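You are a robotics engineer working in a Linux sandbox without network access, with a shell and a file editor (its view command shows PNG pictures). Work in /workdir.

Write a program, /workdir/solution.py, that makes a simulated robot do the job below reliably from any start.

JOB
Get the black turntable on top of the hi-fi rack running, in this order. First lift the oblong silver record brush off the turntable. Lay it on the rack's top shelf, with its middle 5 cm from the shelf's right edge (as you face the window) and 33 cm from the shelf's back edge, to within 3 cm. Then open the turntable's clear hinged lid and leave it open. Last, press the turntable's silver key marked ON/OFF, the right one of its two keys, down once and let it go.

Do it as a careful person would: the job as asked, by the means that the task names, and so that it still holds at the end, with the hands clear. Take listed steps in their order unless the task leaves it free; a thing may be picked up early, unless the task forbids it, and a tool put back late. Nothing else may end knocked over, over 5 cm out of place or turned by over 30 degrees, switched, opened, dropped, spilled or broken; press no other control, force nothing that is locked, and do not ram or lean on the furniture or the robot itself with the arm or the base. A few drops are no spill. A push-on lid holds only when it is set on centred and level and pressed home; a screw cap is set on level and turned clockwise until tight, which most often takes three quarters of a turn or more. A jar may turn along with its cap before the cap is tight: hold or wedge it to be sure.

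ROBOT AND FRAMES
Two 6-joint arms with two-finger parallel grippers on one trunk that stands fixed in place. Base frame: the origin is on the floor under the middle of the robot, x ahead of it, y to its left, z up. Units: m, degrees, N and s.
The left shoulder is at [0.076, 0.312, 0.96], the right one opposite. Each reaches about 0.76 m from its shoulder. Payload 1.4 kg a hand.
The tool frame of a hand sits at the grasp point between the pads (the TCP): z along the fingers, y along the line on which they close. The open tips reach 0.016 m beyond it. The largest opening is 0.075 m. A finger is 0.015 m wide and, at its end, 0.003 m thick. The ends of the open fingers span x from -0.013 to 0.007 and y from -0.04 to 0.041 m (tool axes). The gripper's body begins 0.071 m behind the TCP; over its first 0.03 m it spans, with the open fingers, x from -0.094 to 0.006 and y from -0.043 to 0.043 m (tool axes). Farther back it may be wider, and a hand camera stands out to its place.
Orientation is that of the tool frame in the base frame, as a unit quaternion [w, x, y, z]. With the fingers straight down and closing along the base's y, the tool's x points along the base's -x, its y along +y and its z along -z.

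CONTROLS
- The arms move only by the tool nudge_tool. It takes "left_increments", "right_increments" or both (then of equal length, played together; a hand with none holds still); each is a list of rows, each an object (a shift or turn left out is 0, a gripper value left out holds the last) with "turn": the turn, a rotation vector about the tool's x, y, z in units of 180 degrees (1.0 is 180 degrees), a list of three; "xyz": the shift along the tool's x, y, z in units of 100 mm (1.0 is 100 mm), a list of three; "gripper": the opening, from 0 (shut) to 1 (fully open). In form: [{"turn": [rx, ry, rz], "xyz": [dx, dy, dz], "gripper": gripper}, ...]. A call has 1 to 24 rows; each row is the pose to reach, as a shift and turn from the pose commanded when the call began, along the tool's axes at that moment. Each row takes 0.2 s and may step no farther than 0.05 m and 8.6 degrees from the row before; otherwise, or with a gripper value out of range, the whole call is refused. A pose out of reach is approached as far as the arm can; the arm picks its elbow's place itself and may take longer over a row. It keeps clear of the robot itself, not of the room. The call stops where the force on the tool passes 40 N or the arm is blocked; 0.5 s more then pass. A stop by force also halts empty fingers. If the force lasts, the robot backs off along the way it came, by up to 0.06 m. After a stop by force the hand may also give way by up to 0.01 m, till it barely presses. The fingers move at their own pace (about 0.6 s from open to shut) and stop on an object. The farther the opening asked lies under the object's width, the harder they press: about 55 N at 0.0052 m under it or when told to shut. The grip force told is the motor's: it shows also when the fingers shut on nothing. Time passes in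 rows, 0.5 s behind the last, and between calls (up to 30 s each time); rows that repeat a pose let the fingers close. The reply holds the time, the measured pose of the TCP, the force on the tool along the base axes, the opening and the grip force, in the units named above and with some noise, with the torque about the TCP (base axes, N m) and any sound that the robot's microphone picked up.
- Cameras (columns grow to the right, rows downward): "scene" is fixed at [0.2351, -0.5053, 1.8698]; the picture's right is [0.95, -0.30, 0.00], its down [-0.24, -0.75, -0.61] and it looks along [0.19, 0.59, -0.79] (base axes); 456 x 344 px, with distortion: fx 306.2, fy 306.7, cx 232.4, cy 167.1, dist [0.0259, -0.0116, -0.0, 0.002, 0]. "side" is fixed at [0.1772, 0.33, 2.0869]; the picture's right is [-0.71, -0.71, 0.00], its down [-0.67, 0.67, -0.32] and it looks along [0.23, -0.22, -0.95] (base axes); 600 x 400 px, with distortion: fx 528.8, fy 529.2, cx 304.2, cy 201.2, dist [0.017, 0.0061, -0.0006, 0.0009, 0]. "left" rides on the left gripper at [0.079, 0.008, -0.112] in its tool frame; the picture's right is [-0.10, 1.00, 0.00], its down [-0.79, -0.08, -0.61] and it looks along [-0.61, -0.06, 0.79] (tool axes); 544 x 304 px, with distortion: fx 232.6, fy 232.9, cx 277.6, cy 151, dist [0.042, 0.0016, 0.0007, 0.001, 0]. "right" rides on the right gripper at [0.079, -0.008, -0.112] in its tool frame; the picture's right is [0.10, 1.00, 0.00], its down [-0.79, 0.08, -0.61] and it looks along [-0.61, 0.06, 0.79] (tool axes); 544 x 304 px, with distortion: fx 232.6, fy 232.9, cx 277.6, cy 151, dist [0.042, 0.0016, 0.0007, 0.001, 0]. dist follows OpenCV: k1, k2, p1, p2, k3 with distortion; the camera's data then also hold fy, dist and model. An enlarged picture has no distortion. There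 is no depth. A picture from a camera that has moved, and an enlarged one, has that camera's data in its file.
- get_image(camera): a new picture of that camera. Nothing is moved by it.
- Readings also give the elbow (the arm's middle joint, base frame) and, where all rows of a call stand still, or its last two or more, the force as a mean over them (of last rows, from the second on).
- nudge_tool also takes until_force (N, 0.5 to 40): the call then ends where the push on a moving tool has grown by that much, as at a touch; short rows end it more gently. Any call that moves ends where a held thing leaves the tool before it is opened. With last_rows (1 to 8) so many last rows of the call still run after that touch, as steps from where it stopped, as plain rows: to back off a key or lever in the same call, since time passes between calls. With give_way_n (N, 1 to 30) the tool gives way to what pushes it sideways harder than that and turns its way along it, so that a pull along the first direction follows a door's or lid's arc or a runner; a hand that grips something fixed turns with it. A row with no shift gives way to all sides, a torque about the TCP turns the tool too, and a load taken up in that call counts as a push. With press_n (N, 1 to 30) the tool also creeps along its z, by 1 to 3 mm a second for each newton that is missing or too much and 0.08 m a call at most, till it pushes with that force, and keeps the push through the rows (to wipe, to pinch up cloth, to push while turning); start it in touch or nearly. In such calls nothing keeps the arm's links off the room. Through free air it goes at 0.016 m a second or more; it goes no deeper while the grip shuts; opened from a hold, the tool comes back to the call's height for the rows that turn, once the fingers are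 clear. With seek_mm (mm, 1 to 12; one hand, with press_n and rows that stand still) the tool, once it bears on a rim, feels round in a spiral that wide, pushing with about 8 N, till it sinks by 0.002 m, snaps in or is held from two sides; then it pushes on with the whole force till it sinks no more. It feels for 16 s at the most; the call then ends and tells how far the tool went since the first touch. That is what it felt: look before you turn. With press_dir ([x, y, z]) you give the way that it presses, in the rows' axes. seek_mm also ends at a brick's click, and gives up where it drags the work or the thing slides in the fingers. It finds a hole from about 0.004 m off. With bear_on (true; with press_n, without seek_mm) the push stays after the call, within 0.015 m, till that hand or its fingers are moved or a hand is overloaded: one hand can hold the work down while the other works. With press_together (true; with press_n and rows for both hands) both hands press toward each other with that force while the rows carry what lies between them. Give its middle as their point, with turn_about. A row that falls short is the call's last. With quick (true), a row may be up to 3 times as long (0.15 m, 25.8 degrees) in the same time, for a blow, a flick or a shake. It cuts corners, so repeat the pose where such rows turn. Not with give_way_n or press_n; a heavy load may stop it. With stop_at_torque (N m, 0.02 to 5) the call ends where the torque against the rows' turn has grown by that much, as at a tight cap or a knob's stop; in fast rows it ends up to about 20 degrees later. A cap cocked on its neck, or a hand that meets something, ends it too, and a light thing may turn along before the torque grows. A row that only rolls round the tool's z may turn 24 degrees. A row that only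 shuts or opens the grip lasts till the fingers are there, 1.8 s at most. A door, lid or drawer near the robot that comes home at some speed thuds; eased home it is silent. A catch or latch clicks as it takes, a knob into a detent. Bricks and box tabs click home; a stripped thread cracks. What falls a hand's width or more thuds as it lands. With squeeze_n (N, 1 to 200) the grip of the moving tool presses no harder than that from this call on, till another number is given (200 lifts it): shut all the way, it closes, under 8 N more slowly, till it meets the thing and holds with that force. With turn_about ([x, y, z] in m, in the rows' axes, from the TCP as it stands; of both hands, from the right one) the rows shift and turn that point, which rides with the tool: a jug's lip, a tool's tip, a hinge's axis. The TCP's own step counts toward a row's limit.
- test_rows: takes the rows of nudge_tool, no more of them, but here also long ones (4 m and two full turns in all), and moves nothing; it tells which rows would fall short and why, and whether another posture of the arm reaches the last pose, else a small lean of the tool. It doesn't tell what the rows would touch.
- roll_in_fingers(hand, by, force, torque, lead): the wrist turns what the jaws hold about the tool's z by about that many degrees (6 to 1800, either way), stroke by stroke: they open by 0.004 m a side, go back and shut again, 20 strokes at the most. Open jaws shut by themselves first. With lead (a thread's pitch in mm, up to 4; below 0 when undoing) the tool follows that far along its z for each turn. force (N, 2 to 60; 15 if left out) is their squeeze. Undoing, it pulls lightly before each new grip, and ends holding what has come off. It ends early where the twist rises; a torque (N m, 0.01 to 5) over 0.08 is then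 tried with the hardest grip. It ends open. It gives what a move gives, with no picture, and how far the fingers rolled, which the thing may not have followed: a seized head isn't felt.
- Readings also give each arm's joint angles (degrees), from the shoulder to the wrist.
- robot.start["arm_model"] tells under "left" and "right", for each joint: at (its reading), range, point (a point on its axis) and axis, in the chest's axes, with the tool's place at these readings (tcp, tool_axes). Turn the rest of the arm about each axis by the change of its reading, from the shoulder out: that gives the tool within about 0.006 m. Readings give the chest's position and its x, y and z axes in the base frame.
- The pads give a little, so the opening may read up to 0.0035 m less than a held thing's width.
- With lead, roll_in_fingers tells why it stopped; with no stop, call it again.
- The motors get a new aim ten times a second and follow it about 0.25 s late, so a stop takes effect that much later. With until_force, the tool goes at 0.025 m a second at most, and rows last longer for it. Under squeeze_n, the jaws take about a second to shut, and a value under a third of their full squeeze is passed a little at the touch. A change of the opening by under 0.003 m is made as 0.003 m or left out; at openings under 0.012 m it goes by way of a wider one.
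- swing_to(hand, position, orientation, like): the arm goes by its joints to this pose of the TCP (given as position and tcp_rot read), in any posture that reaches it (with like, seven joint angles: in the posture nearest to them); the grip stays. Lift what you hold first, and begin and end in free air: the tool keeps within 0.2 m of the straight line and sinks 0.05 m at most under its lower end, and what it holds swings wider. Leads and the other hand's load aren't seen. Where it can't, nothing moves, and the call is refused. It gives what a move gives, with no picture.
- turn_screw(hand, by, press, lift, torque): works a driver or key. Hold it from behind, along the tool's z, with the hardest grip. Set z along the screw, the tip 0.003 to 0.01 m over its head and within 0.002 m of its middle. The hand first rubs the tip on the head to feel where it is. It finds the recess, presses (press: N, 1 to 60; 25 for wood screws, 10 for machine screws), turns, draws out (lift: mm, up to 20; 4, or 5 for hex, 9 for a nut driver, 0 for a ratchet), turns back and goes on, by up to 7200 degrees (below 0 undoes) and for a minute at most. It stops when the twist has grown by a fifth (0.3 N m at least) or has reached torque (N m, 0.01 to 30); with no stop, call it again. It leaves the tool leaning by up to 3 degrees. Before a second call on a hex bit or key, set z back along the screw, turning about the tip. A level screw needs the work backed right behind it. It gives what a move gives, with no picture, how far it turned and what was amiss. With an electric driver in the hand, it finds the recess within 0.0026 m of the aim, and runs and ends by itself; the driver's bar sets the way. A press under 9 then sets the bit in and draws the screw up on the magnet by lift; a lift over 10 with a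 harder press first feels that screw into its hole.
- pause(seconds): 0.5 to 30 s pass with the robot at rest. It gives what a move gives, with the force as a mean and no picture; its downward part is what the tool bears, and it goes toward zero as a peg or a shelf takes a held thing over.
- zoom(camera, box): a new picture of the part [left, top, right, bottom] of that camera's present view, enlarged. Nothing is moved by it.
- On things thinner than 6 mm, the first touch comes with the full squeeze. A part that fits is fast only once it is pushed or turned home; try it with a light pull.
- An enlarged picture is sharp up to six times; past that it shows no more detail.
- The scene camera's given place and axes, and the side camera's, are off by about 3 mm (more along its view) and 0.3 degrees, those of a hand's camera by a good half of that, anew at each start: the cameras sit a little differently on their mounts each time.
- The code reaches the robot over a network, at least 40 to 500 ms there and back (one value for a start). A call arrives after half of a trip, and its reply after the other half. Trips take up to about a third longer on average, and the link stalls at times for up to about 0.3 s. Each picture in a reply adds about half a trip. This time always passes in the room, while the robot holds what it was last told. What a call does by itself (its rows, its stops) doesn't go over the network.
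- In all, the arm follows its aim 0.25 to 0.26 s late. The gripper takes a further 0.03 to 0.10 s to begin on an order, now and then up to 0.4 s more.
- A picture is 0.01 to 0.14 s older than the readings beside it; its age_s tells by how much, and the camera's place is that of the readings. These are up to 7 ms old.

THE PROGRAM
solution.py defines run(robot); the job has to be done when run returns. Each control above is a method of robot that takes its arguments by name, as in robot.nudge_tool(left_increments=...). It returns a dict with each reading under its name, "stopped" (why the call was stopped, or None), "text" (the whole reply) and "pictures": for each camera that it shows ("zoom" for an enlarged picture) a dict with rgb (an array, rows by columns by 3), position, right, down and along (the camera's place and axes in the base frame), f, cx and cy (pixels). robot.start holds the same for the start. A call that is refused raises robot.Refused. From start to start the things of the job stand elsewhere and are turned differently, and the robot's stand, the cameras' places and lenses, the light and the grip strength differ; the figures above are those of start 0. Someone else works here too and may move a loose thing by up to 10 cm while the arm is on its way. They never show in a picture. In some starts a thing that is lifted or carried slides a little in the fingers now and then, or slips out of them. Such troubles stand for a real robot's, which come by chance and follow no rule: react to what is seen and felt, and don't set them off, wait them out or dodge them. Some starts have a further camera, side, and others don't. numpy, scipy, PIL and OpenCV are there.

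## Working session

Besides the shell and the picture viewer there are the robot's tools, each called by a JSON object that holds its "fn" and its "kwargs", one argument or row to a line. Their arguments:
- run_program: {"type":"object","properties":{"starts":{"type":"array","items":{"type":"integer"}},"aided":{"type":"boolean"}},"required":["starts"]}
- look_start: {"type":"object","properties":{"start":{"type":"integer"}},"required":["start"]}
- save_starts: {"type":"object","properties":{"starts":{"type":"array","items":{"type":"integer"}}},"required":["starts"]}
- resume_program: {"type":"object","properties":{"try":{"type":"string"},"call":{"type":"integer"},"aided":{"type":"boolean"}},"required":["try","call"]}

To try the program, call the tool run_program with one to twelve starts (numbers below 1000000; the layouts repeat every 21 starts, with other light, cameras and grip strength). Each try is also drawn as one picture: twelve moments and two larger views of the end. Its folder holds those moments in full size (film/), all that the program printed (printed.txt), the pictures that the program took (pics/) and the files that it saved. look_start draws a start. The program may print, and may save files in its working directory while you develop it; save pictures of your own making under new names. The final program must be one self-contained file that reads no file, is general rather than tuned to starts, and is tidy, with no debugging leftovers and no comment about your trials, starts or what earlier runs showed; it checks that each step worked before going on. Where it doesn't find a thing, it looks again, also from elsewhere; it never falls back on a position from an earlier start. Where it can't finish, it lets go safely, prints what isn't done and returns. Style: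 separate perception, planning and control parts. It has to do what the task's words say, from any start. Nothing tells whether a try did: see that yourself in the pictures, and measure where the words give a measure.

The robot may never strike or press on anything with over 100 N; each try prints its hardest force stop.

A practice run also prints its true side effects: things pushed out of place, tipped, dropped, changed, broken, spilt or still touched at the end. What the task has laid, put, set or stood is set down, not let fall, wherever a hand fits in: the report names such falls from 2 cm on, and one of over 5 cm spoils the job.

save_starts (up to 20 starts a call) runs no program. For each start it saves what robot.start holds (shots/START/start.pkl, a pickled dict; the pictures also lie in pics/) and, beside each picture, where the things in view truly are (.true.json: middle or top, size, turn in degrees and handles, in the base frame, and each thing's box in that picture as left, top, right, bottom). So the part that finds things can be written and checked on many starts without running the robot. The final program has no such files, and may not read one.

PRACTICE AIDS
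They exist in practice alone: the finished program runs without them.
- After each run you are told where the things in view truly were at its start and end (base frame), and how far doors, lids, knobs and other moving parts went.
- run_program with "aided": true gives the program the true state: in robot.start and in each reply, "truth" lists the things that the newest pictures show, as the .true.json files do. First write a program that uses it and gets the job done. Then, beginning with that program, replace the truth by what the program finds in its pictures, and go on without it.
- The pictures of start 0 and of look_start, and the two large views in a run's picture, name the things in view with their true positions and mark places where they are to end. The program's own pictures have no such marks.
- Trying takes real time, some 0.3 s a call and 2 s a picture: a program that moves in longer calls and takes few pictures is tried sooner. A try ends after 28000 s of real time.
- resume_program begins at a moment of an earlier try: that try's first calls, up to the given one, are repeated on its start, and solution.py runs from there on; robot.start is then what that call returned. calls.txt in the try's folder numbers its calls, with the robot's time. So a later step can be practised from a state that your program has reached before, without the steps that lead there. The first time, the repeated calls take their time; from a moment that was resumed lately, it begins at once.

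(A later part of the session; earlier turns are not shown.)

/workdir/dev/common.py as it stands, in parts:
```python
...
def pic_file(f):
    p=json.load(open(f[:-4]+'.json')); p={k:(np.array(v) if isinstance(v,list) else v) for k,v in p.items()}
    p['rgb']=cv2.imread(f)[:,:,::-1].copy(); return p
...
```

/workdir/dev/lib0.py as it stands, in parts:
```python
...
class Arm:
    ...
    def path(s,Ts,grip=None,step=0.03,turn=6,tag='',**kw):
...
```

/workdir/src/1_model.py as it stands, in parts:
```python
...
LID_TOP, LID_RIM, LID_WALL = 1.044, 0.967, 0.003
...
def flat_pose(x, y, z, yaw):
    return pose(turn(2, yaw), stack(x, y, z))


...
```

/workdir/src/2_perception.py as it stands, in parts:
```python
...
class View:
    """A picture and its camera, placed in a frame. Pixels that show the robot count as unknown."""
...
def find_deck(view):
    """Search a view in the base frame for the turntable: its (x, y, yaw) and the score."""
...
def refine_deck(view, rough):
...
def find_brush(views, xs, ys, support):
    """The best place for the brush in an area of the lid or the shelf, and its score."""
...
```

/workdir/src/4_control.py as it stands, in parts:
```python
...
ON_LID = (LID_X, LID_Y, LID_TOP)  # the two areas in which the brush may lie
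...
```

```bash
cd /workdir; cat src/1_model.py src/3_planning.py
```

```text
"""Lay the record brush aside, open the turntable's lid and switch the turntable on.

The parts below are: the shapes of the things and of the robot, perception, planning and control.
Places are given in the deck frame, which perception finds anew at each start: its origin lies on
the floor under the spindle, x points to the lid's hinge (the window), y to the left and z up.
Units are metres, degrees and newtons.
"""
import copy
from collections import namedtuple
from itertools import combinations, product

import cv2
import numpy as np
from scipy.ndimage import map_coordinates, uniform_filter1d
from scipy.sparse.csgraph import dijkstra
from scipy.spatial.transform import Rotation

# --------------------------------------------------------------------------------------------------
# Shapes of the things
# --------------------------------------------------------------------------------------------------

SHELF_TOP = 0.886
SHELF_X, SHELF_Y = (-0.305, 0.219), (-0.393, 0.293)
PLINTH_TOP = 0.966
PLINTH_X, PLINTH_Y = (-0.212, 0.186), (-0.290, 0.190)
LID_TOP, LID_RIM, LID_WALL = 1.044, 0.967, 0.003
LID_X, LID_Y = (-0.205, 0.180), (-0.283, 0.183)
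HINGE = np.array([0.182, 0.0, 0.982])
LID_STOP = 75.0
RECORD_TOP, RECORD_RADIUS, LABEL_RADIUS = 0.996, 0.151, 0.050
WEIGHT = np.array([-0.175, 0.132, 0.992])
PLATE_TOP = 0.978
PLATE_X, PLATE_Y = (-0.200, -0.150), (-0.240, -0.120)
START_KEY = np.array([-0.175, -0.215, 0.982])
SPEED_KEY = np.array([-0.175, -0.175, 0.982])
KEY_SIZE = (0.026, 0.030)
BRUSH_LENGTH, BRUSH_WIDTH, BRUSH_HEIGHT, BRISTLES = 0.110, 0.028, 0.036, 0.016
BRUSH_END = (0.0225, 0.026)  # the height and width of its metal end face

GOAL_FROM_BACK, GOAL_FROM_RIGHT, GOAL_TOLERANCE = 0.33, 0.05, 0.03

Place = namedtuple("Place", "x y z yaw")  # the middle of the brush's underside, and its direction


class Unfinished(Exception):
    """The job cannot be carried on."""


def turn(axis, degrees):
    """Rotation matrices about the axis 0, 1 or 2, for any array of angles."""
    angle = np.radians(np.asarray(degrees, float))
    i, j = (axis + 1) % 3, (axis + 2) % 3
    matrix = np.zeros(angle.shape + (3, 3))
    matrix[..., axis, axis] = 1
    matrix[..., i, i] = matrix[..., j, j] = np.cos(angle)
    matrix[..., j, i] = np.sin(angle)
    matrix[..., i, j] = -np.sin(angle)
    return matrix


def stack(*columns):
    return np.stack(np.broadcast_arrays(*columns), -1).astype(float)


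def pose(rotation, position):
    rotation, position = np.asarray(rotation), np.asarray(position)
    matrix = np.zeros(np.broadcast_shapes(rotation.shape[:-2], position.shape[:-1]) + (4, 4))
    matrix[..., :3, :3], matrix[..., :3, 3], matrix[..., 3, 3] = rotation, position, 1
    return matrix


def flat_pose(x, y, z, yaw):
    return pose(turn(2, yaw), stack(x, y, z))


def moved(poses, points):
    """The points (n by 3) as carried by each of the poses."""
    return np.asarray(points) @ np.swapaxes(poses[..., :3, :3], -1, -2) + poses[..., None, :3, 3]


def lid_pose(angle):
    """What opening the lid by this angle does to the points of the shut lid."""
    rotation = turn(1, angle)
    return pose(rotation, HINGE - rotation @ HINGE)


def heading(tool):
    """The yaw of a hand whose fingers close along a level line."""
    return np.degrees(np.arctan2(-tool[0, 1], tool[1, 1]))


def apart(first, second):
    return np.hypot(first.x - second.x, first.y - second.y)


def grid(*values):
    return np.array(list(product(*values)), float)


def wrapped(degrees, period=360):
    return (degrees + period / 2) % period - period / 2


# --------------------------------------------------------------------------------------------------
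# Shape of the robot
# --------------------------------------------------------------------------------------------------

SIDES = ("left", "right")
JOINTS = [0, 1, 3, 4, 5, 6]  # the readings that belong to real joints
STIFFNESS = np.array([80.0, 80, 80, 10, 10, 10])  # N m per radian
LEAST_BEND = 8.0  # of the elbow
WIDEST = 0.075
FINGERTIP = np.array([0.007, 0, 0.016])  # tool frame: the leading corner of the shut fingers
FINGER_BACK = np.array([-0.042, 0, -0.019])  # tool frame: a point on their sloping back


def hand_balls(opening):
    """Balls (x, y, z, radius) that fill the hand, in the tool frame."""
    balls = [(x, y, -0.086, 0.018) for x in (-0.079, -0.044, -0.009) for y in (-0.033, 0, 0.033)]
    balls += [(-0.044, 0, -0.125, 0.035), (-0.044, 0, -0.175, 0.035), (-0.112, 0, -0.166, 0.040),
              (0.086, 0, -0.122, 0.019), (0.040, 0, -0.120, 0.014)]
    finger = [(-0.002, 0.001, 0.008, 0.008), (-0.004, 0.003, -0.010, 0.010), (-0.006, 0.006, -0.032, 0.012),
              (-0.030, 0.005, -0.028, 0.010), (-0.008, 0.012, -0.055, 0.014), (-0.058, 0.012, -0.057, 0.014)]
    balls += [(x, side * (opening / 2 + y), z, r) for x, y, z, r in finger for side in (-1, 1)]
    return np.array(balls)


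class Kinematics:
    """One arm in closed form: a turning base, three parallel joints, a wrist yaw and a roll."""

    def __init__(self, start, side):
        model = start["arm_model"][side]
        points = np.array(model["point"])[JOINTS] + start["chest position"]
        axes = np.array(model["axis"])[JOINTS]
        tcp = np.array(model["tcp"]) + start["chest position"]
        to_upright = np.array([0, 0, 0, 0, 90, 0]) - np.array(model["at"])[JOINTS]
        for i in range(len(JOINTS)):
            rotation = Rotation.from_rotvec(axes[i] * np.radians(to_upright[i])).as_matrix()
            tcp = points[i] + rotation @ (tcp - points[i])
            points[i + 1:] = points[i] + (points[i + 1:] - points[i]) @ rotation.T
            axes[i + 1:] = axes[i + 1:] @ rotation.T
        forearm = points[3] - points[2]
        self.limits = np.array(model["range"])[JOINTS]
        self.sign = np.sign(axes[0, 2])
        self.mount = pose(np.eye(3), [points[0, 0], points[0, 1], points[1, 2]])
        self.shoulder = points[1, 0] - points[0, 0]
        self.links = np.array([points[2, 2] - points[1, 2], np.linalg.norm(forearm), points[4, 2] - points[3, 2]])
        self.bend = np.degrees(np.arctan2(forearm[0], forearm[2]))
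        self.tool = tcp - [points[3, 0], points[3, 1], points[4, 2]]

    def seen_from(self, frame):
        other = copy.copy(self)
        other.mount = np.linalg.inv(frame) @ self.mount
        return other

    def skeleton(self, joints):
        """The places of shoulder, elbow and the two wrist joints, and the pose of the tool."""
        q = np.asarray(joints, float)
        lean = np.cumsum(q[..., 1:4], -1)
        slope = np.radians(lean + [0, self.bend, 0])
        steps = self.links[:, None] * stack(np.sin(slope), 0, np.cos(slope))
        chain = np.cumsum(np.concatenate([0 * steps[..., :1, :], steps], -2), -2) + [self.shoulder, 0, 0]
        plane = self.mount @ flat_pose(0, 0, 0, self.sign * q[..., 0])
        wrist = turn(1, lean[..., 2]) @ turn(0, self.sign * (q[..., 4] - 90)) @ turn(2, self.sign * q[..., 5])
        return moved(plane, chain), plane @ pose(wrist, chain[..., 3, :] + wrist @ self.tool)

    def forward(self, joints):
        return self.skeleton(joints)[1]

    def inverse(self, poses):
        """The joint angles that come nearest to tool poses, and their margin to limits and full stretch."""
        local = np.linalg.inv(self.mount) @ poses
        wrist = local[..., :3, 3] - local[..., :3, :3] @ self.tool
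        bearing = np.degrees(np.arctan2(wrist[..., 1], wrist[..., 0]))
        r = turn(2, -bearing) @ local[..., :3, :3]
        lean = (np.arctan2(r[..., 0, 2], r[..., 2, 2]) + np.pi / 2) % (2 * np.pi) - np.pi / 2
        yaw, roll = np.arcsin(np.clip(-r[..., 1, 2], -1, 1)), np.arctan2(r[..., 1, 0], r[..., 1, 1])
        upper, fore, last = self.links
        out = np.hypot(wrist[..., 0], wrist[..., 1]) - last * np.sin(lean) - self.shoulder
        up = wrist[..., 2] - last * np.cos(lean)
        elbow = np.arccos(np.clip((out ** 2 + up ** 2 - upper ** 2 - fore ** 2) / (2 * upper * fore), -1, 1))
        elbow = np.maximum(elbow, np.radians(LEAST_BEND))
        q2 = np.degrees(np.arctan2(out, up) - np.arctan2(fore * np.sin(elbow), upper + fore * np.cos(elbow)))
        q3 = np.degrees(elbow) - self.bend
        joints = stack(self.sign * bearing, q2, q3, np.degrees(lean) - q2 - q3,
                       90 + self.sign * np.degrees(yaw), self.sign * np.degrees(roll))
        margin = np.minimum(joints - self.limits[:, 0], self.limits[:, 1] - joints).min(-1)
        return joints, np.minimum(margin, (upper + fore - np.hypot(out, up)) * 1000)

    def limited(self, joints):
        """The nearest joint angles within the limits, with the elbow short of straight."""
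        low, high = self.limits.T + [[0.5], [-0.5]]
        low[2] = max(low[2], LEAST_BEND - self.bend)
        return np.clip(joints, low, high)

    def jacobian(self, joints, point):
        """How a point of the tool moves per radian of each joint (3 by 6)."""
        places = moved(self.forward(joints + np.vstack([np.zeros(6), 0.01 * np.eye(6)])), [point])[:, 0]
        return (places[1:] - places[0]).T / np.radians(0.01)

    def balls(self, joints, opening):
        """Centres and radii of balls that fill the arm and the hand."""
        chain, tool = self.skeleton(joints)
        share = np.linspace(0, 1, 8)[1:, None]
        links = [chain[..., i, None, :] * (1 - share) + chain[..., i + 1, None, :] * share for i in (0, 1)]
        hand = hand_balls(opening)
        centres = np.concatenate(links + [moved(tool, hand[:, :3])], -2)
        return centres, np.r_[np.full(2 * len(share), 0.042), hand[:, 3]]


# --------------------------------------------------------------------------------------------------
# Planning (in the deck frame; a route is a list of joint angles)
# --------------------------------------------------------------------------------------------------

HOVER = 0.04
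RUB_HEIGHT = 1.005  # where the fingertips bear on the shut lid's front
RUB_ANGLE = 21.0
REST_BEARINGS = np.arange(0, -121, -15)

Grip = namedtuple("Grip", "pitch along height")  # the TCP from the brush's middle toward the wrist, and up
Transfer = namedtuple("Transfer", "side grip take put")
Stroke = namedtuple("Stroke", "side tool_point lid_point yaw pitch first last")


def box(xs, ys, zs, frame=np.eye(4)):
    low, high = np.array([xs, ys, zs]).T
    return np.linalg.inv(frame @ pose(np.eye(3), (low + high) / 2)), (high - low) / 2


def furniture():
    """Boxes round the rack, what stands on it (but for the lid) and the room left to the loudspeakers."""
    return [box(SHELF_X, SHELF_Y, (0, SHELF_TOP)),
            box(PLINTH_X, PLINTH_Y, (SHELF_TOP, PLINTH_TOP)),
            box((-RECORD_RADIUS, RECORD_RADIUS), (-0.13, RECORD_RADIUS), (PLINTH_TOP, RECORD_TOP)),
            box((-0.14, 0.18), (-0.24, -0.18), (PLINTH_TOP, 1.035)),
            box((-0.20, -0.15), (0.11, SHELF_Y[1]), (SHELF_TOP, 1.006)),
            box((-0.30, 0.30), (-1.20, -0.70), (0, 1.0)),
            box((-0.30, 0.30), (0.55, 1.20), (0, 1.6))]


def lid_boxes(angle):
    """The lid's top, front and sides."""
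    frame, height = lid_pose(angle), (LID_RIM, LID_TOP)
    return [box(LID_X, LID_Y, (LID_TOP - LID_WALL, LID_TOP), frame),
            box((LID_X[0], LID_X[0] + LID_WALL), LID_Y, height, frame),
            box(LID_X, (LID_Y[0], LID_Y[0] + LID_WALL), height, frame),
            box(LID_X, (LID_Y[1] - LID_WALL, LID_Y[1]), height, frame)]


def solid_lid(angle):
    return box(LID_X, LID_Y, (LID_RIM, LID_TOP), lid_pose(angle))


def brush_box(place):
    half = np.array([-0.5, 0.5])
    return box(half * BRUSH_LENGTH, half * BRUSH_WIDTH, (0, BRUSH_HEIGHT), flat_pose(*place))


def clearance(kinematics, joints, opening, boxes):
    """The least gap between the arm and the boxes; the fingers' ends may come closer than the rest."""
    centres, radii = kinematics.balls(joints, opening)
    tcp = kinematics.forward(joints)[..., None, :3, 3]
    radii = radii - 0.015 * (np.linalg.norm(centres - tcp, axis=-1) < 0.06)
    gaps = []
    for into_box, half in boxes:
        beyond = np.abs(centres @ into_box[:3, :3].T + into_box[:3, 3]) - half
        gaps.append((np.linalg.norm(np.maximum(beyond, 0), axis=-1) + np.minimum(beyond.max(-1), 0) - radii).min(-1))
    return np.min(gaps, 0)


def hand_pose(place, yaw, pitch, tool_point=np.zeros(3)):
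    """The tool pose that has a point of the tool at a place. Pitch 0 is fingers down, 90 fingers ahead."""
    rotation = turn(2, yaw) @ turn(1, 180 - np.asarray(pitch))
    return pose(rotation, place - rotation @ tool_point)


def reach(kinematics, place, yaw, pitch, most_extra=21):
    """Joints and margin for the TCP at a place, with the fingers raised as little as the wrist needs."""
    extra = np.arange(0, most_extra + 1, 3)
    yaw, pitch = np.asarray(yaw)[..., None], np.asarray(pitch)[..., None]
    joints, margin = kinematics.inverse(hand_pose(np.asarray(place)[..., None, :], yaw, pitch + extra))
    pick = (np.minimum(margin, 5) - 0.1 * extra).argmax(-1)[..., None]
    return np.take_along_axis(joints, pick[..., None], -2)[..., 0, :], np.take_along_axis(margin, pick, -1)[..., 0]


def comfort(margin, gap):
    """1 for a pose with room to spare, 0 for one that is barely possible."""
    return np.minimum(np.minimum(margin / 5, gap / 0.025), 1)


def folded(bearing):
    """The joint angles of the folded arm, turned outward by a negative bearing."""
    return stack(bearing, -20, 110, 60, 90, 0)


def detours(kinematics, joints):
    """Postures with the hand above and behind its place."""
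    tool = kinematics.forward(joints)
    yaw, pitch = heading(tool), np.degrees(np.arccos(-tool[2, 2]))
    shifts = grid((0, -0.05, -0.10, -0.16), [0], (0, 0.05, 0.12, 0.20))[1:]
    options, margin = reach(kinematics, tool[:3, 3] + shifts @ turn(2, yaw).T, yaw, pitch, 60)
    return options[margin > 2]


def plan_route(kinematics, start, goal, opening, boxes):
    """A short and roomy way through free air. A leg is checked only once it lies on the best way so far."""
    rests = folded(REST_BEARINGS)
    raised = rests + [0, -15, -35, 20, 0, 0]
    stops = np.vstack([start, goal, detours(kinematics, start), detours(kinematics, goal), rests, raised])
    length = np.abs(stops[:, None] - stops).max(-1) + 3
    least = min(0.012, clearance(kinematics, stops[:2], opening, boxes).min() - 0.003)
    cost, checked = length.copy(), np.zeros(length.shape, bool)
    while True:
        to_goal, onward = dijkstra(cost, indices=1, return_predecessors=True)
        if np.isinf(to_goal[0]):
            raise Unfinished("there is no free way for the arm")
        way = [0]
        while way[-1] != 1:
            way.append(onward[way[-1]])
        legs = [(i, j) for i, j in zip(way, way[1:]) if not checked[i, j]]
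        if not legs:
            return stops[way[1:]]
        for i, j in legs:
            gaps = clearance(kinematics, np.linspace(stops[i], stops[j], 4 + int(length[i, j] / 2)), opening, boxes)
            tightness = (np.maximum(1 - gaps / 0.05, 0) ** 2).mean() if gaps.min() >= least else np.inf
            cost[[i, j], [j, i]], checked[[i, j], [j, i]] = length[i, j] * (1 + 30 * tightness), True


def plan_rest(kinematics, eyes, boxes, rank=0):
    """A folded posture, turned outward so as to keep clear of the work and of the cameras' sight of it."""
    options = folded(REST_BEARINGS)
    centres, radii = kinematics.balls(options, WIDEST)
    work = np.vstack([grid((LID_X[0], 0), (LID_Y[0], -0.1, 0, LID_Y[1]), [LID_TOP]),
                      grid((-0.17, -0.11, -0.05), (SHELF_Y[0], PLINTH_Y[0] - 0.02), [SHELF_TOP + BRUSH_HEIGHT])])
    hidden = 0
    for eye in eyes:
        rays = (work - eye) / np.linalg.norm(work - eye, axis=1, keepdims=True)
        miss = np.linalg.norm(np.cross((centres - eye)[:, :, None], rays), axis=-1) - radii[:, None]
        hidden = hidden + (miss.min(1) < 0.02).sum(-1)
    room = np.minimum(clearance(kinematics, options, WIDEST, boxes + [box(SHELF_X, SHELF_Y, (0, 2))]), 0.08)
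    order = np.argsort(0.02 * hidden - room + 0.0004 * np.abs(options[:, 0]))
    return options[order[rank]]


def grip_point(place, grip):
    """The TCP for holding a brush at a place."""
    x, y, z, yaw = place
    return stack(x - grip.along * np.cos(np.radians(yaw)), y - grip.along * np.sin(np.radians(yaw)), z + grip.height)


def place_below(tool, grip):
    """Where a held brush comes to stand when it is lowered."""
    yaw = heading(tool)
    x, y, _ = tool[:3, 3] + turn(2, yaw) @ [grip.along, 0, 0]
    over_lid = LID_X[0] < x < LID_X[1] and LID_Y[0] < y < LID_Y[1]
    return Place(x, y, LID_TOP if over_lid else SHELF_TOP, yaw)


def corrected(transfer, offset):
    """The transfer for a hand that is off by what its camera has seen; part of that lasts till it puts down."""
    take, put = transfer.take, transfer.put
    return transfer._replace(take=Place(*np.add(take, [*offset, 0])),
                             put=put._replace(y=put.y + np.clip(0.6 * offset[1], -0.01, 0.01)))


def opening_at(place):
    """How far the fingers open round the brush: less in the narrow room beside the turntable."""
    return WIDEST if place.z > PLINTH_TOP else 0.052


def rate_places(kinematics, places, grip, height, boxes):
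    """How well the hand can hold the brush at each place with each grip, and raise it to a height."""
    opening, place = opening_at(places[0]), Place(*np.array(places).T[:, :, None])
    point = grip_point(place, grip)
    stations = [kinematics.inverse(hand_pose(point, place.yaw, grip.pitch))]
    for share in (0.25, 0.5, 1) if height - places[0].z > 2 * HOVER else (1,):
        joints, margin = reach(kinematics, point + stack(0, 0, share * (height - place.z)), place.yaw, grip.pitch)
        stations.append((joints, margin + 2))
    joints, margin = (np.array(part) for part in zip(*stations))
    gap, possible = np.zeros(margin.shape), margin.min(0) > 0
    gap[:, possible] = clearance(kinematics, joints[:, possible], opening, boxes)
    return comfort(margin, gap).min(0)


def carry_height(first, second):
    """The height of the brush's underside on its way between two places."""
    beside_turntable = all(place.z < PLINTH_TOP and place.y < PLINTH_Y[0] for place in (first, second))
    return (SHELF_TOP if beside_turntable else LID_TOP) + HOVER


def plan_transfer(arms, brush, goal, lid_angle, failed):
    """The best way to take the brush to the goal, or to a halt on the lid from which it can get there.

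    Ways that are like those which have failed count for less.
    """
    boxes, height = furniture() + [solid_lid(lid_angle)], carry_height(brush, goal)
    firm = grid(range(15, 68, 4), (0.010, 0.020, 0.032), [0.024])
    shallow = grid(range(50, 71, 2), (0.032, 0.044, 0.052), (0.026, 0.032, 0.038))
    grips = np.vstack([firm, shallow])
    grip = Grip(*grips.T)
    effort = 0.004 * np.abs(grip.pitch - 35) + 5 * grip.along + 12 * (grip.height - 0.024)
    is_firm = np.arange(len(grips)) < len(firm)

    takes = [brush._replace(yaw=brush.yaw + flip + skew) for flip in (0, 180) for skew in range(-32, 33, 8)]
    goals = [goal._replace(yaw=yaw) for yaw in range(0, 26, 5)]
    halts = [Place(x, y, LID_TOP, yaw) for x, y, yaw in grid((-0.13, -0.08), (-0.21, -0.15, -0.09), range(-15, 46, 15))]
    skew = np.abs(wrapped(np.array(takes)[:, 3:] - brush.yaw, 180))
    take = {side: rate_places(arm, takes, grip, height, boxes) - 0.012 * skew for side, arm in arms.items()}
    end = {side: np.where(is_firm, rate_places(arm, goals, grip, height, boxes), -np.inf)
           - 0.004 * np.abs(np.array(goals)[:, 3:] - 10) for side, arm in arms.items()}

    def best(puts, put):
        options = []
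        for side in arms:
            first, second = take[side].max(0), put[side].max(0)
            least = np.minimum(first, second)
            for g in np.flatnonzero(least > 0.05):
                places = takes[take[side][:, g].argmax()], puts[put[side][:, g].argmax()]
                repeats = sum(way.side == side and abs(way.grip.pitch - grip.pitch[g]) < 6 for way in failed)
                rating = 0.9 * least[g] + 0.05 * (first[g] + second[g]) - effort[g] - 0.2 * repeats
                options.append((rating, Transfer(side, Grip(*grips[g]), *places)))
        return max(options, default=(-np.inf, None))

    rating, transfer = best(goals, end)
    if rating < 0.4 and brush.z > PLINTH_TOP:
        halt = {side: rate_places(arm, halts, grip, height, boxes) for side, arm in arms.items()}
        onward = np.max([np.minimum(halt[side], end[side].max(0)).max(1) for side in arms], 0)[:, None]
        effortless = 0.002 * np.abs(wrapped(np.array(halts)[:, 3:] - brush.yaw, 180))
        relay_rating, relay = best(halts, {side: np.minimum(halt[side], onward) - effortless for side in arms})
        if relay_rating > rating + 0.2:
            transfer = relay
    if transfer is None:
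        raise Unfinished("the brush lies out of reach")
    return transfer


def carry_route(kinematics, transfer):
    """From the grip up, across and down to just over the new place."""
    take, put = transfer.take, transfer.put
    put = put._replace(yaw=take.yaw + wrapped(put.yaw - take.yaw))
    height = carry_height(take, put)
    corners = np.array([take._replace(z=take.z + HOVER), take._replace(z=height), put._replace(z=height),
                        put._replace(z=put.z + HOVER)])
    places = [corners[:1]]
    for first, second in zip(corners, corners[1:]):
        count = int(np.ceil(max(np.linalg.norm((second - first)[:3]) / 0.03, abs(second[3] - first[3]) / 10)))
        places.append(np.linspace(first, second, count + 1)[1:])
    places = Place(*np.vstack(places).T)
    return reach(kinematics, grip_point(places, transfer.grip), places.yaw, transfer.grip.pitch, 30)[0]


def stroke_joints(kinematics, stroke, angles, outward=0.0):
    """Joints and margins that keep the tool's point on the lid's point at these angles of the lid."""
    places = moved(lid_pose(angles), [stroke.lid_point - [outward, 0, 0]])[..., 0, :]
    return kinematics.inverse(hand_pose(places, stroke.yaw, stroke.pitch, stroke.tool_point))


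def stroke_angle(kinematics, stroke, joints):
    """The lid's angle if the tool's point is on the lid's point, and how far the two lie apart radially."""
    now = moved(kinematics.forward(joints), [stroke.tool_point])[0] - HINGE
    shut = stroke.lid_point - HINGE
    angle = np.degrees(np.arctan2(now[2], -now[0]) - np.arctan2(shut[2], -shut[0]))
    return angle, np.hypot(now[0], now[2]) - np.hypot(shut[0], shut[2])


def arc_directions(stroke, angle):
    """Unit vectors at the stroke's point of the lid: toward the hinge, and onward along the arc."""
    inward = (HINGE - moved(lid_pose(angle), [stroke.lid_point])[0]) * [1, 0, 1]
    inward /= np.linalg.norm(inward)
    return inward, np.cross(inward, [0, 1, 0])


def straight(kinematics, start, goal):
    """A route along which the tool keeps the goal's orientation and moves in a line."""
    first, last = kinematics.forward(np.array([start, goal]))
    return list(kinematics.inverse(pose(last[:3, :3], np.linspace(first[:3, 3], last[:3, 3], 6)[1:]))[0])


def withdrawn(kinematics, joints, lid_angle):
    """The nearest pose behind this one in which the hand is out from under the lid."""
    tool = kinematics.forward(joints)
    back = np.arange(0.02, 0.25, 0.01)[:, None] * np.cross([0, 0, 1], tool[:3, 1])
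    options, margin = kinematics.inverse(pose(tool[:3, :3], tool[:3, 3] + back))
    rating = np.minimum(clearance(kinematics, options, 0, [solid_lid(lid_angle)]), 0.04)
    return options[np.where(margin > 0.5, rating, -1).argmax()]


def off_middle(stroke):
    return abs(stroke.lid_point[1] - np.mean(LID_Y))


def plan_rub(arms, angle):
    """Level fingertips bear on the shut lid's front and take it up by friction."""
    options = [Stroke(side, FINGERTIP, np.array([LID_X[0], y, RUB_HEIGHT]), 0, 90, angle, RUB_ANGLE)
               for side in arms for y in np.arange(-0.20, 0.13, 0.02)]

    def rate(stroke):
        joints, margin = stroke_joints(arms[stroke.side], stroke, np.linspace(0, stroke.last + 4, 7), 0.025)
        gap = clearance(arms[stroke.side], joints, 0, furniture())
        return comfort(margin, gap).min() - 0.005 * np.abs(joints[:, 4] - 90).max() - off_middle(stroke)

    return max(options, key=rate)


def plan_lift(arms, angle):
    """From a gap on: the fingers' backs raise the lid's rim, later their tips push its top from inside."""
    hooks = [(FINGER_BACK, np.array([LID_X[0], y, LID_RIM]), 90, 62) for y in np.arange(-0.13, 0.06, 0.03)]
    pushes = [(FINGERTIP, np.array([HINGE[0] - far, y, LID_TOP - LID_WALL]), pitch, LID_STOP - 1)
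              for far in (0.18, 0.21, 0.24) for y in (-0.14, -0.08, -0.02, 0.04) for pitch in (95, 115)]
    contacts = hooks + pushes if angle > 50 else hooks
    best_rating, best = -np.inf, None
    for side, yaw, (tool_point, lid_point, pitch, end) in product(arms, (-15, 0, 15, 30), contacts):
        if end < angle + 3:
            continue
        stroke = Stroke(side, tool_point, lid_point, yaw, pitch, angle, end)
        angles = np.r_[angle - 5.0, np.arange(angle, end, 2), end]
        joints, margin = stroke_joints(arms[side], stroke, angles)
        gap = clearance(arms[side], joints, 0, furniture())
        for i in range(0, len(angles), 3):
            top, front, *sides = lid_boxes(max(angles[i], angle))
            walls = sides + [front if tool_point is FINGERTIP else top]
            gap[i] = min(gap[i], clearance(arms[side], joints[i], 0, walls))
        rating = np.minimum.accumulate(comfort(margin, gap))
        last = angles[rating > 0.3].max(initial=-np.inf)
        if last > angle + 3:
            rating = last + 6 * rating[angles <= last].min() - 0.15 * abs(yaw) - 15 * off_middle(stroke)
            if rating > best_rating:
                best_rating, best = rating, stroke._replace(last=last)
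    return best


def plan_press(arms, boxes):
    """The arm, yaw and pitch with which the shut fingers come down on the ON/OFF key."""
    yaw, pitch = grid(range(-40, 71, 10), range(20, 56, 5)).T
    places = START_KEY + stack(0, 0, [[0.0], [0.06]])
    best = {}
    for side, arm in arms.items():
        joints, margin = arm.inverse(hand_pose(places, yaw, pitch, FINGERTIP))
        rating = comfort(margin - [[10], [0]], clearance(arm, joints, 0, boxes) + [[0.01], [0]]).min(0)
        rating = rating - 0.01 * pitch - 0.003 * np.abs(yaw)
        best[side] = rating.max(), yaw[rating.argmax()], pitch[rating.argmax()]
    side = max(best, key=best.get)
    return (side,) + best[side][1:]
```

```bash
cd /workdir; ls runs/028_start2030 runs/028_start2030/pics; cat runs/028_start2030/printed.txt; cat runs/028_start2030/calls.txt | cut -c1-160 | head -50; cat dev/env.py dev/t_2024.py dev/show.py
```

```text
runs/028_start2030:
calls.txt
film
film.png
pics
printed.txt
solution.py

runs/028_start2030/pics:
000_left.json
000_left.png
000_right.json
000_right.png
000_scene.json
000_scene.png
000_side.json
000_side.png
001_scene.json
001_scene.png
002_side.json
002_side.png
006_zoom.json
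006_zoom.png
007_zoom.json
007_zoom.png
008_zoom.json
008_zoom.png
009_zoom.json
009_zoom.png
010_zoom.json
010_zoom.png
011_zoom.json
011_zoom.png
013_zoom.json
013_zoom.png
014_zoom.json
014_zoom.png
015_zoom.json
015_zoom.png
016_zoom.json
016_zoom.png
020_zoom.json
020_zoom.png
021_zoom.json
021_zoom.png
022_zoom.json
022_zoom.png
023_zoom.json
023_zoom.png
024_zoom.json
024_zoom.png
026_zoom.json
026_zoom.png
029_zoom.json
029_zoom.png
030_zoom.json
030_zoom.png
031_zoom.json
031_zoom.png
033_zoom.json
033_zoom.png
034_zoom.json
034_zoom.png
035_zoom.json
035_zoom.png
039_zoom.json
039_zoom.png
040_zoom.json
040_zoom.png
041_zoom.json
041_zoom.png
042_zoom.json
042_zoom.png
043_zoom.json
043_zoom.png
044_zoom.json
044_zoom.png
Stopped: the brush was not found. Not done: lay the brush on the shelf, open the lid, check the brush, press the ON/OFF key, check the brush at the end.
1 0.2 s get_image
2 2.0 s get_image
3 7.0 s nudge_tool
4 9.2 s nudge_tool
5 9.6 s zoom
6 10.2 s zoom
7 10.8 s zoom
8 11.2 s zoom
9 11.8 s zoom
10 12.3 s zoom
11 14.3 s zoom
12 14.8 s zoom
13 15.8 s zoom
14 16.2 s zoom
15 17.9 s nudge_tool
16 19.4 s nudge_tool
17 19.6 s zoom
18 20.1 s zoom
19 22.4 s zoom
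20 22.9 s zoom
21 24.2 s zoom
22 24.7 s zoom
23 26.4 s nudge_tool
24 27.9 s nudge_tool
25 28.3 s zoom
26 28.8 s zoom
27 30.6 s zoom
28 31.1 s zoom
29 32.3 s zoom
30 32.8 s zoom
31 34.5 s nudge_tool
32 35.9 s nudge_tool
33 36.2 s zoom
34 36.6 s zoom
35 38.6 s zoom
36 39.1 s zoom
37 40.1 s zoom
38 40.6 s zoom
import glob,sys,time,pickle,json,os
from common import load,truth,deck_T,pic_file,save,lab,gam
from common import grid as mosaic
exec(''.join(open(f).read() for f in sorted(glob.glob('/workdir/src/[1-4]_*.py'))))
np.set_printoptions(precision=3,suppress=True,linewidth=170)
def draw(view,pts,col=(0,255,0),im=None):
    im=np.ascontiguousarray(view.picture['rgb']).copy() if im is None else im
    for p in view.pixels(np.asarray(pts).reshape(-1,3)):
        if np.abs(p).max()<5000: cv2.circle(im,(int(round(p[0])),int(round(p[1]))),1,col,-1)
    return im
import sys; sys.path.insert(0,'/workdir/dev')
from env import *
d='/workdir/runs/022_start2024/pics/'
for n in ('001_scene','002_side'):
    v=View(pic_file(d+n+'.png'),np.eye(4)); print(n,find_deck(v))
(x,y,yaw),q=find_deck(View(pic_file(d+'002_side.png'),np.eye(4)))
F=flat_pose(x,y,0,yaw)
v=View(pic_file(d+'001_scene.png'),F); print('scene refine',refine_deck(v,(0,0,0)))
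p=np.zeros((1,3)); poses=flat_pose(p[:,0],p[:,1],0,p[:,2]); gap=0.003
print(vote(v.step(YELLOW, poses, circle([0, 0, RECORD_TOP], LABEL_RADIUS, 32), gap),0.3),
 vote(v.step(LIGHT, poses, rectangle(PLATE_X, PLATE_Y, PLATE_TOP, 0.01), gap),0.25),
 vote(v.step(YELLOW, poses, circle(WEIGHT, 0.024, 12), 0.013),0.3),
 vote(v.ridge(poses, rectangle(LID_X, LID_Y, LID_TOP, 0.015), 1.5 * gap),0.08))
(a,b,c),_=refine_deck(View(pic_file(d+'006_zoom.png'),F),(0,0,0)); F=F@flat_pose(a,b,0,c)
shut=View(pic_file(d+'043_zoom.png'),F)
for n in ('082','116','148','180','298'):
    print(n,find_lid([View(pic_file(d+n+'_zoom.png'),F)],[shut]))
import sys,glob,cv2
sys.path.insert(0,'/workdir/dev')
from common import *
d=sys.argv[1]; pat=sys.argv[2] if len(sys.argv)>2 else ''; n=int(sys.argv[3]) if len(sys.argv)>3 else 3
import re
fs=[f for f in sorted(glob.glob(f'/workdir/runs/{d}/pics/*.png')) if re.search(pat,os.path.basename(f))]
print([os.path.basename(f) for f in fs])
save('/workdir/v/show.png',grid([lab(cv2.imread(f)[:,:,::-1],os.path.basename(f)[:-4]) for f in fs],n))
```

```bash
cd /workdir; python dev/show.py 028_start2030 '^0(06|07|10|11|13|14|15|16|22)_zoom' 3
```

```text
['006_zoom.png', '007_zoom.png', '010_zoom.png', '011_zoom.png', '013_zoom.png', '014_zoom.png', '015_zoom.png', '016_zoom.png', '022_zoom.png']
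```

View /workdir/v/show.png

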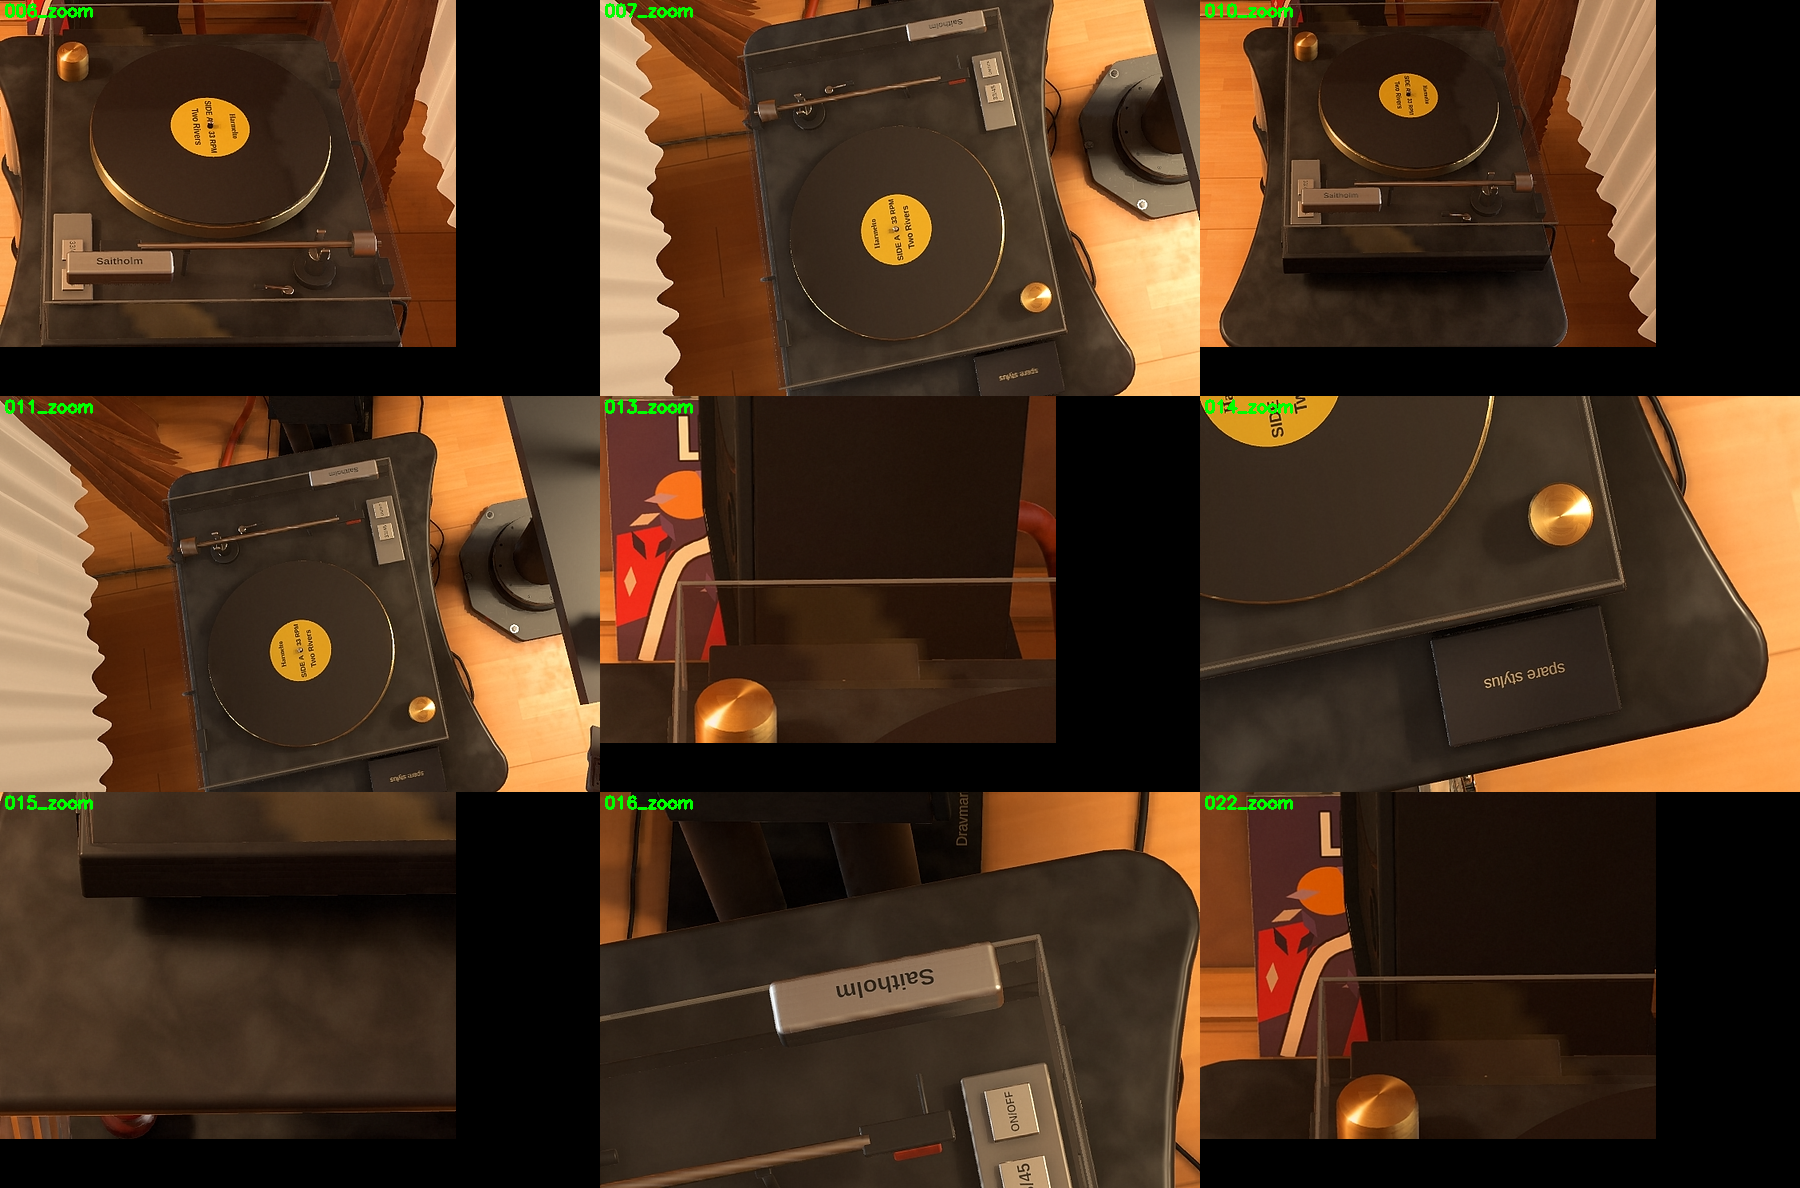

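```bash
cd /workdir; cat > dev/t_2030.py <<'E'
import sys; sys.path.insert(0,'/workdir/dev')
from env import *
d='/workdir/runs/028_start2030/pics/'
found=[find_deck(View(pic_file(d+n+'.png'),np.eye(4))) for n in ('001_scene','002_side')]
print(found)
(x,y,yaw),q=max(found,key=lambda r:r[1])
F=flat_pose(x,y,0,yaw)
Fs=[]
for n in ('006','007'):
    (a,b,c),q=refine_deck(View(pic_file(d+n+'_zoom.png'),F),(0,0,0)); print(n,a,b,c,q); Fs.append(F@flat_pose(a,b,0,c))
vs=[View(pic_file(d+n+'_zoom.png'),f) for n,f in zip(('010','011'),Fs)]
print('both',find_brush(vs,*ON_LID))
for v in vs: print('one',find_brush([v],*ON_LID), v.eye)
for v in vs:
    print('near',find_brush([v],(-.15,-.1),(-.28,-.23),LID_TOP))
print('near both',find_brush(vs,(-.15,-.1),(-.28,-.23),LID_TOP))
E
python dev/t_2030.py
```

```text
[(array([0.639, 0.257, 0.25 ]), np.float32(1.9016523)), (array([ 0.643,  0.252, -0.125]), np.float32(1.9810462))]
006 -0.002999999999999999 0.005999999999999998 0.25 2.3349643
007 -0.0005 0.0005 0.0 2.2378764
both (Place(x=np.float64(-0.12749999999999992), y=np.float64(0.17100000000000043), z=1.044, yaw=np.float64(-1.5)), np.float64(0.49898915737867355))
one (Place(x=np.float64(-0.12399999999999992), y=np.float64(-0.26099999999999995), z=1.044, yaw=np.float64(2.0)), np.float64(0.44346126914024353)) [-0.161 -0.785  1.883]
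one (Place(x=np.float64(-0.12599999999999992), y=np.float64(-0.25499999999999995), z=1.044, yaw=np.float64(0.5)), np.float64(0.6208574175834656)) [-0.146  0.156  2.085]
near (Place(x=np.float64(-0.12399999999999997), y=np.float64(-0.261), z=1.044, yaw=np.float64(2.0)), np.float64(0.44346126914024353))
near (Place(x=np.float64(-0.12599999999999997), y=np.float64(-0.255), z=1.044, yaw=np.float64(0.5)), np.float64(0.6208574175834656))
near both (Place(x=np.float64(-0.12349999999999997), y=np.float64(-0.257), z=1.044, yaw=np.float64(-1.5)), np.float64(0.48652127385139465))
```

```bash
cd /workdir; cat dev/t_all.py dev/common.py; ls shots | tr '\n' ' '; cat dev/aid.py | head -80; nproc
```

```text
from env import *
def balls(S,frame):
    b=[Kinematics(S,k).seen_from(frame).balls(np.array(S[k+'_joint angles'])[JOINTS],0.075) for k in SIDES]
    return np.vstack([x[0] for x in b]),np.r_[b[0][1],b[1][1]]
rows=[]
for s in sorted(int(x) for x in os.listdir('/workdir/shots')):
    if not int(sys.argv[1])<=s<=int(sys.argv[2]): continue
    S=load(s); T=truth(s); M=deck_T(T); b=T['carbon record brush']; bc=moved(np.linalg.inv(M),[b['centre']])[0]
    out=''
    for c in('scene',):
        if c not in S['pictures']: continue
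        v=View(S['pictures'][c],np.eye(4),balls(S,np.eye(4))); p,q=find_deck(v)
        F=flat_pose(p[0],p[1],0,p[2]); E=np.linalg.inv(M)@F
        v=View(S['pictures'][c],F,balls(S,F))
        bk,rt,sq=find_shelf([v])
        B,bq=find_brush([v],LID_X,LID_Y,LID_TOP)
        r=[E[0,3]*1e3,E[1,3]*1e3,np.degrees(np.arctan2(E[1,0],E[0,0])),q,(bk-SHELF_X[1])*1e3,(rt-SHELF_Y[0])*1e3,sq,(B.x-bc[0])*1e3,(B.y-bc[1])*1e3,B.yaw,bq]
        rows.append(r); out+=' | '+(str(v.eye.round(2)) if c=='scene' else '')+' %.0f %.0f %.1f q%.1f sh %.0f %.0f q%.1f br %.0f %.0f %.0f q%.2f'%tuple(r)
    print('%6d'%s,out)
rows=np.array(rows); print(rows.mean(0),rows.std(0))
import pickle, json, glob, os, numpy as np, cv2
def load(s): return pickle.load(open(f'/workdir/shots/{s}/start.pkl','rb'))
def truth(s):
    T={}
    for f in sorted(glob.glob(f'/workdir/shots/{s}/pics/*.true.json')):
        for t in json.load(open(f))['things']:
            T.setdefault(t['name'],t)
    return T
def save(p,rgb): cv2.imwrite(p,cv2.cvtColor(np.ascontiguousarray(rgb),cv2.COLOR_RGB2BGR))
def grid(ims,n):
    h=max(i.shape[0] for i in ims); w=max(i.shape[1] for i in ims)
    out=np.zeros((h*((len(ims)+n-1)//n),w*n,3),np.uint8)
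    for k,i in enumerate(ims):
        if i.ndim==2: i=np.dstack([i]*3)
        out[k//n*h:k//n*h+i.shape[0],k%n*w:k%n*w+i.shape[1]]=i
    return out
def lab(im,t):
    im=np.ascontiguousarray(im).copy(); cv2.putText(im,str(t),(4,16),0,0.55,(0,255,0),2); return im
def pic_file(f):
    p=json.load(open(f[:-4]+'.json')); p={k:(np.array(v) if isinstance(v,list) else v) for k,v in p.items()}
    p['rgb']=cv2.imread(f)[:,:,::-1].copy(); return p
def deck_T(T):
    l=T['turntable lid']; a=np.array(l['axis']); a=a/np.linalg.norm(a); u=np.array([a[1],-a[0],0])
    M=np.eye(4); M[:3,0]=u; M[:3,1]=a; M[:2,3]=(np.array(l['pivot'])-0.182*u+0.05*a)[:2]; return M
def project(p,P):
    d=np.asarray(P)-p['position']; z=d@p['along']; x=d@p['right']/z; y=d@p['down']/z
    if 'dist' in p:
        k1,k2,p1,p2,k3=p['dist']; r=x*x+y*y; g=1+k1*r+k2*r*r+k3*r**3
        x,y=x*g+2*p1*x*y+p2*(r+2*x*x),y*g+p1*(r+2*y*y)+2*p2*x*y
    return np.stack([p['cx']+p['f']*x,p['cy']+p.get('fy',p['f'])*y],-1)
def rectify(p,M,z,u0,u1,v0,v1,res):
    U,V=np.meshgrid(np.arange(u1,u0,-res),np.arange(v1,v0,-res),indexing='ij')
    P=np.stack([U,V,np.full_like(U,z)],-1)@M[:3,:3].T+M[:3,3]
    q=project(p,P).astype(np.float32)
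    return cv2.remap(p['rgb'],q[...,0],q[...,1],cv2.INTER_LINEAR)
def ticks(im,u0,u1,v0,v1,res,step=0.05):
    im=im.copy()
    for u in np.arange(np.ceil(u0/step)*step,u1,step):
        r=int(round((u1-u)/res)); cv2.line(im,(0,r),(12,r),(0,255,0),1); cv2.putText(im,'%.0f'%(u*1000),(14,r+4),0,0.4,(0,255,0),1)
        for v in np.arange(np.ceil(v0/step)*step,v1,step): im[min(r,im.shape[0]-1),min(int(round((v1-v)/res)),im.shape[1]-1)]=(0,255,0)
    for v in np.arange(np.ceil(v0/step)*step,v1,step):
        c=int(round((v1-v)/res)); cv2.line(im,(c,0),(c,10),(0,255,0),1); cv2.putText(im,'%.0f'%(v*1000),(c-12,22),0,0.4,(0,255,0),1)
    return im
def gam(im,g=0.6): return (255*(im/255.)**g).astype(np.uint8)
0 1 10 100 101 102 103 104 105 106 107 108 109 11 12 13 14 15 16 17 18 19 2 20 2024 21 22 23 24 25 26 27 28 29 3 30 31 3150 3151 3152 3153 3154 3155 3156 3157 3158 3159 3160 3161 3162 3163 3164 3165 3166 3167 3168 3169 3170 3171 3179 3187 32 3200 3208 3221 3229 3242 3250 3263 3271 3284 3292 33 3305 3313 3326 3334 3347 34 35 36 37 38 39 4 5 500000 500001 500002 500003 500004 6 7 8 9 900010 900011 900012 900013 900014 

# ===== development logging (not part of the final program) =====
import pickle, time, traceback
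_LOG=[]; _STATE={'truth':{},'n':0,'job':None,'t':0}
def _truth(r):
    for t in r.get('truth',[]) or []: _STATE['truth'][t['name']]=t
def _M():
    l=_STATE['truth'].get('turntable lid')
    if l is None: return None
    a=np.array(l['axis']); a=a/np.linalg.norm(a); u=np.array([a[1],-a[0],0])
    M=np.eye(4); M[:3,0]=u; M[:3,1]=a; M[:2,3]=(np.array(l['pivot'])-0.182*u+0.05*a)[:2]; return M
def _tr():
    M=_M()
    if M is None: return None
    T=_STATE['truth']; b=T.get('carbon record brush'); y0=np.degrees(np.arctan2(M[1,0],M[0,0]))
    return dict(M=M,brush=np.r_[moved(np.linalg.inv(M),[b['centre']])[0],wrapped(b['yaw']-y0,180),b['tilt']] if b else None,lid=T['turntable lid']['now'],key=T.get('black turntable start key',{}).get('now'))
_out=open('trace.txt','w')
def _p(*a): print('%3d %5.1f'%(_STATE['n'],_STATE['t']),*a,file=_out,flush=True)
def _f(x,k=1000): return '['+' '.join('%.0f'%(v*k) for v in x)+']'
def _ts():
    t=_tr()
    return '' if not t or t['brush'] is None else ' | b'+_f(t['brush'][:3])+_f(t['brush'][3:],1)+' lid %.1f'%t['lid']
class _Proxy:
    def __init__(s,r): s._r=r; s.start=r.start; s.Refused=r.Refused; _truth(r.start)
    def __getattr__(s,n):
        f=getattr(s._r,n)
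        def g(**k):
            _STATE['n']+=1; r=f(**k); _truth(r); _STATE['t']=r.get('time_s',_STATE['t']); return r
        return g
def _wrap_perception(name):
    f=globals()[name]
    def g(*a):
        r=f(*a)
        def pack(v):
            if isinstance(v,View): return ('view',)+v.made
            if isinstance(v,list): return [pack(x) for x in v]
            return tuple(v) if isinstance(v,tuple) else v
        _LOG.append((name,_STATE['n'],[pack(x) for x in a],repr(r),_tr()))
        with np.printoptions(precision=3,suppress=True,legacy='1.25'):
            if name=='find_brush': _p('  SEE brush',_f(r[0][:3]),'%.0f q%.2f'%(r[0].yaw,r[1]),_ts())
            elif name=='find_brush_end': _p('  SEE',name,_f(r[0]).replace(' ',','),'q%.2f'%r[1],_ts())
            else: _p('  SEE',name,r,_ts())
        return r
    globals()[name]=g
_vi=View.__init__
def _vinit(s,picture,frame,robot_balls=((),())):
    _vi(s,picture,frame,robot_balls); s.made=(picture,frame,robot_balls)
View.__init__=_vinit
for _n in [n for n in list(globals()) if n.startswith('find_') or n in('label_turned','brush_slid','brush_stays')]: _wrap_perception(_n)
_fh=Eyes.from_hand
def _from_hand(s,side,*a):
    v=_fh(s,side,*a); arm=s.arms[side]; _LOG.append(('hand',_STATE['n'],[('view',)+v.made,arm.kinematics.forward(arm.joints),arm.opening,_STATE['job'].brush and tuple(_STATE['job'].brush)],'',_tr())); return v
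Eyes.from_hand=_from_hand
_fo=Arm.follow
def _follow(s,route,*a,**k):
    try: _fo(s,route,*a,**k)
    finally:
        r=s.reading; T=s.kinematics.forward(s.joints)
        extra={a:b for a,b in r.items() if not any(w in a for w in ('left_','right_','chest','truth','pictures','text','stopped','time_s','joints allow'))}
        _p(s.side[0],traceback.extract_stack()[-2].name[:6],_f(T[:3,3]),'p%.0f'%np.degrees(np.arccos(-T[2,2])),'lag',_f(s.lag()),'F',_f(s.force(FINGERTIP),1),_f(r[s.side+'_wrist_force'],1),'op%.0f'%(s.opening*1000),_ts(),r['stopped'] or '',extra or '')
Arm.follow=_follow
def _wrap_plan(name):
    f=globals()[name]
    def g(*a):
        r=f(*a)
        with np.printoptions(precision=3,suppress=True,legacy='1.25'):
            import re; _p('PLAN',re.sub(r'(\.\d{3})\d+',r'\1',repr(r)))
        return r
    globals()[name]=g
for _n in('plan_transfer','plan_rub','plan_lift','plan_press'): _wrap_plan(_n)
_ji=Job.__init__
def _jinit(s,robot):
    _ji(s,robot); _STATE['job']=s
    if NO_SIDE(robot):
        s.eyes.frames.pop('side',None); _p('NO SIDE')
Job.__init__=_jinit
_run=run
def run(robot):
    try: _run(_Proxy(robot))
2
```

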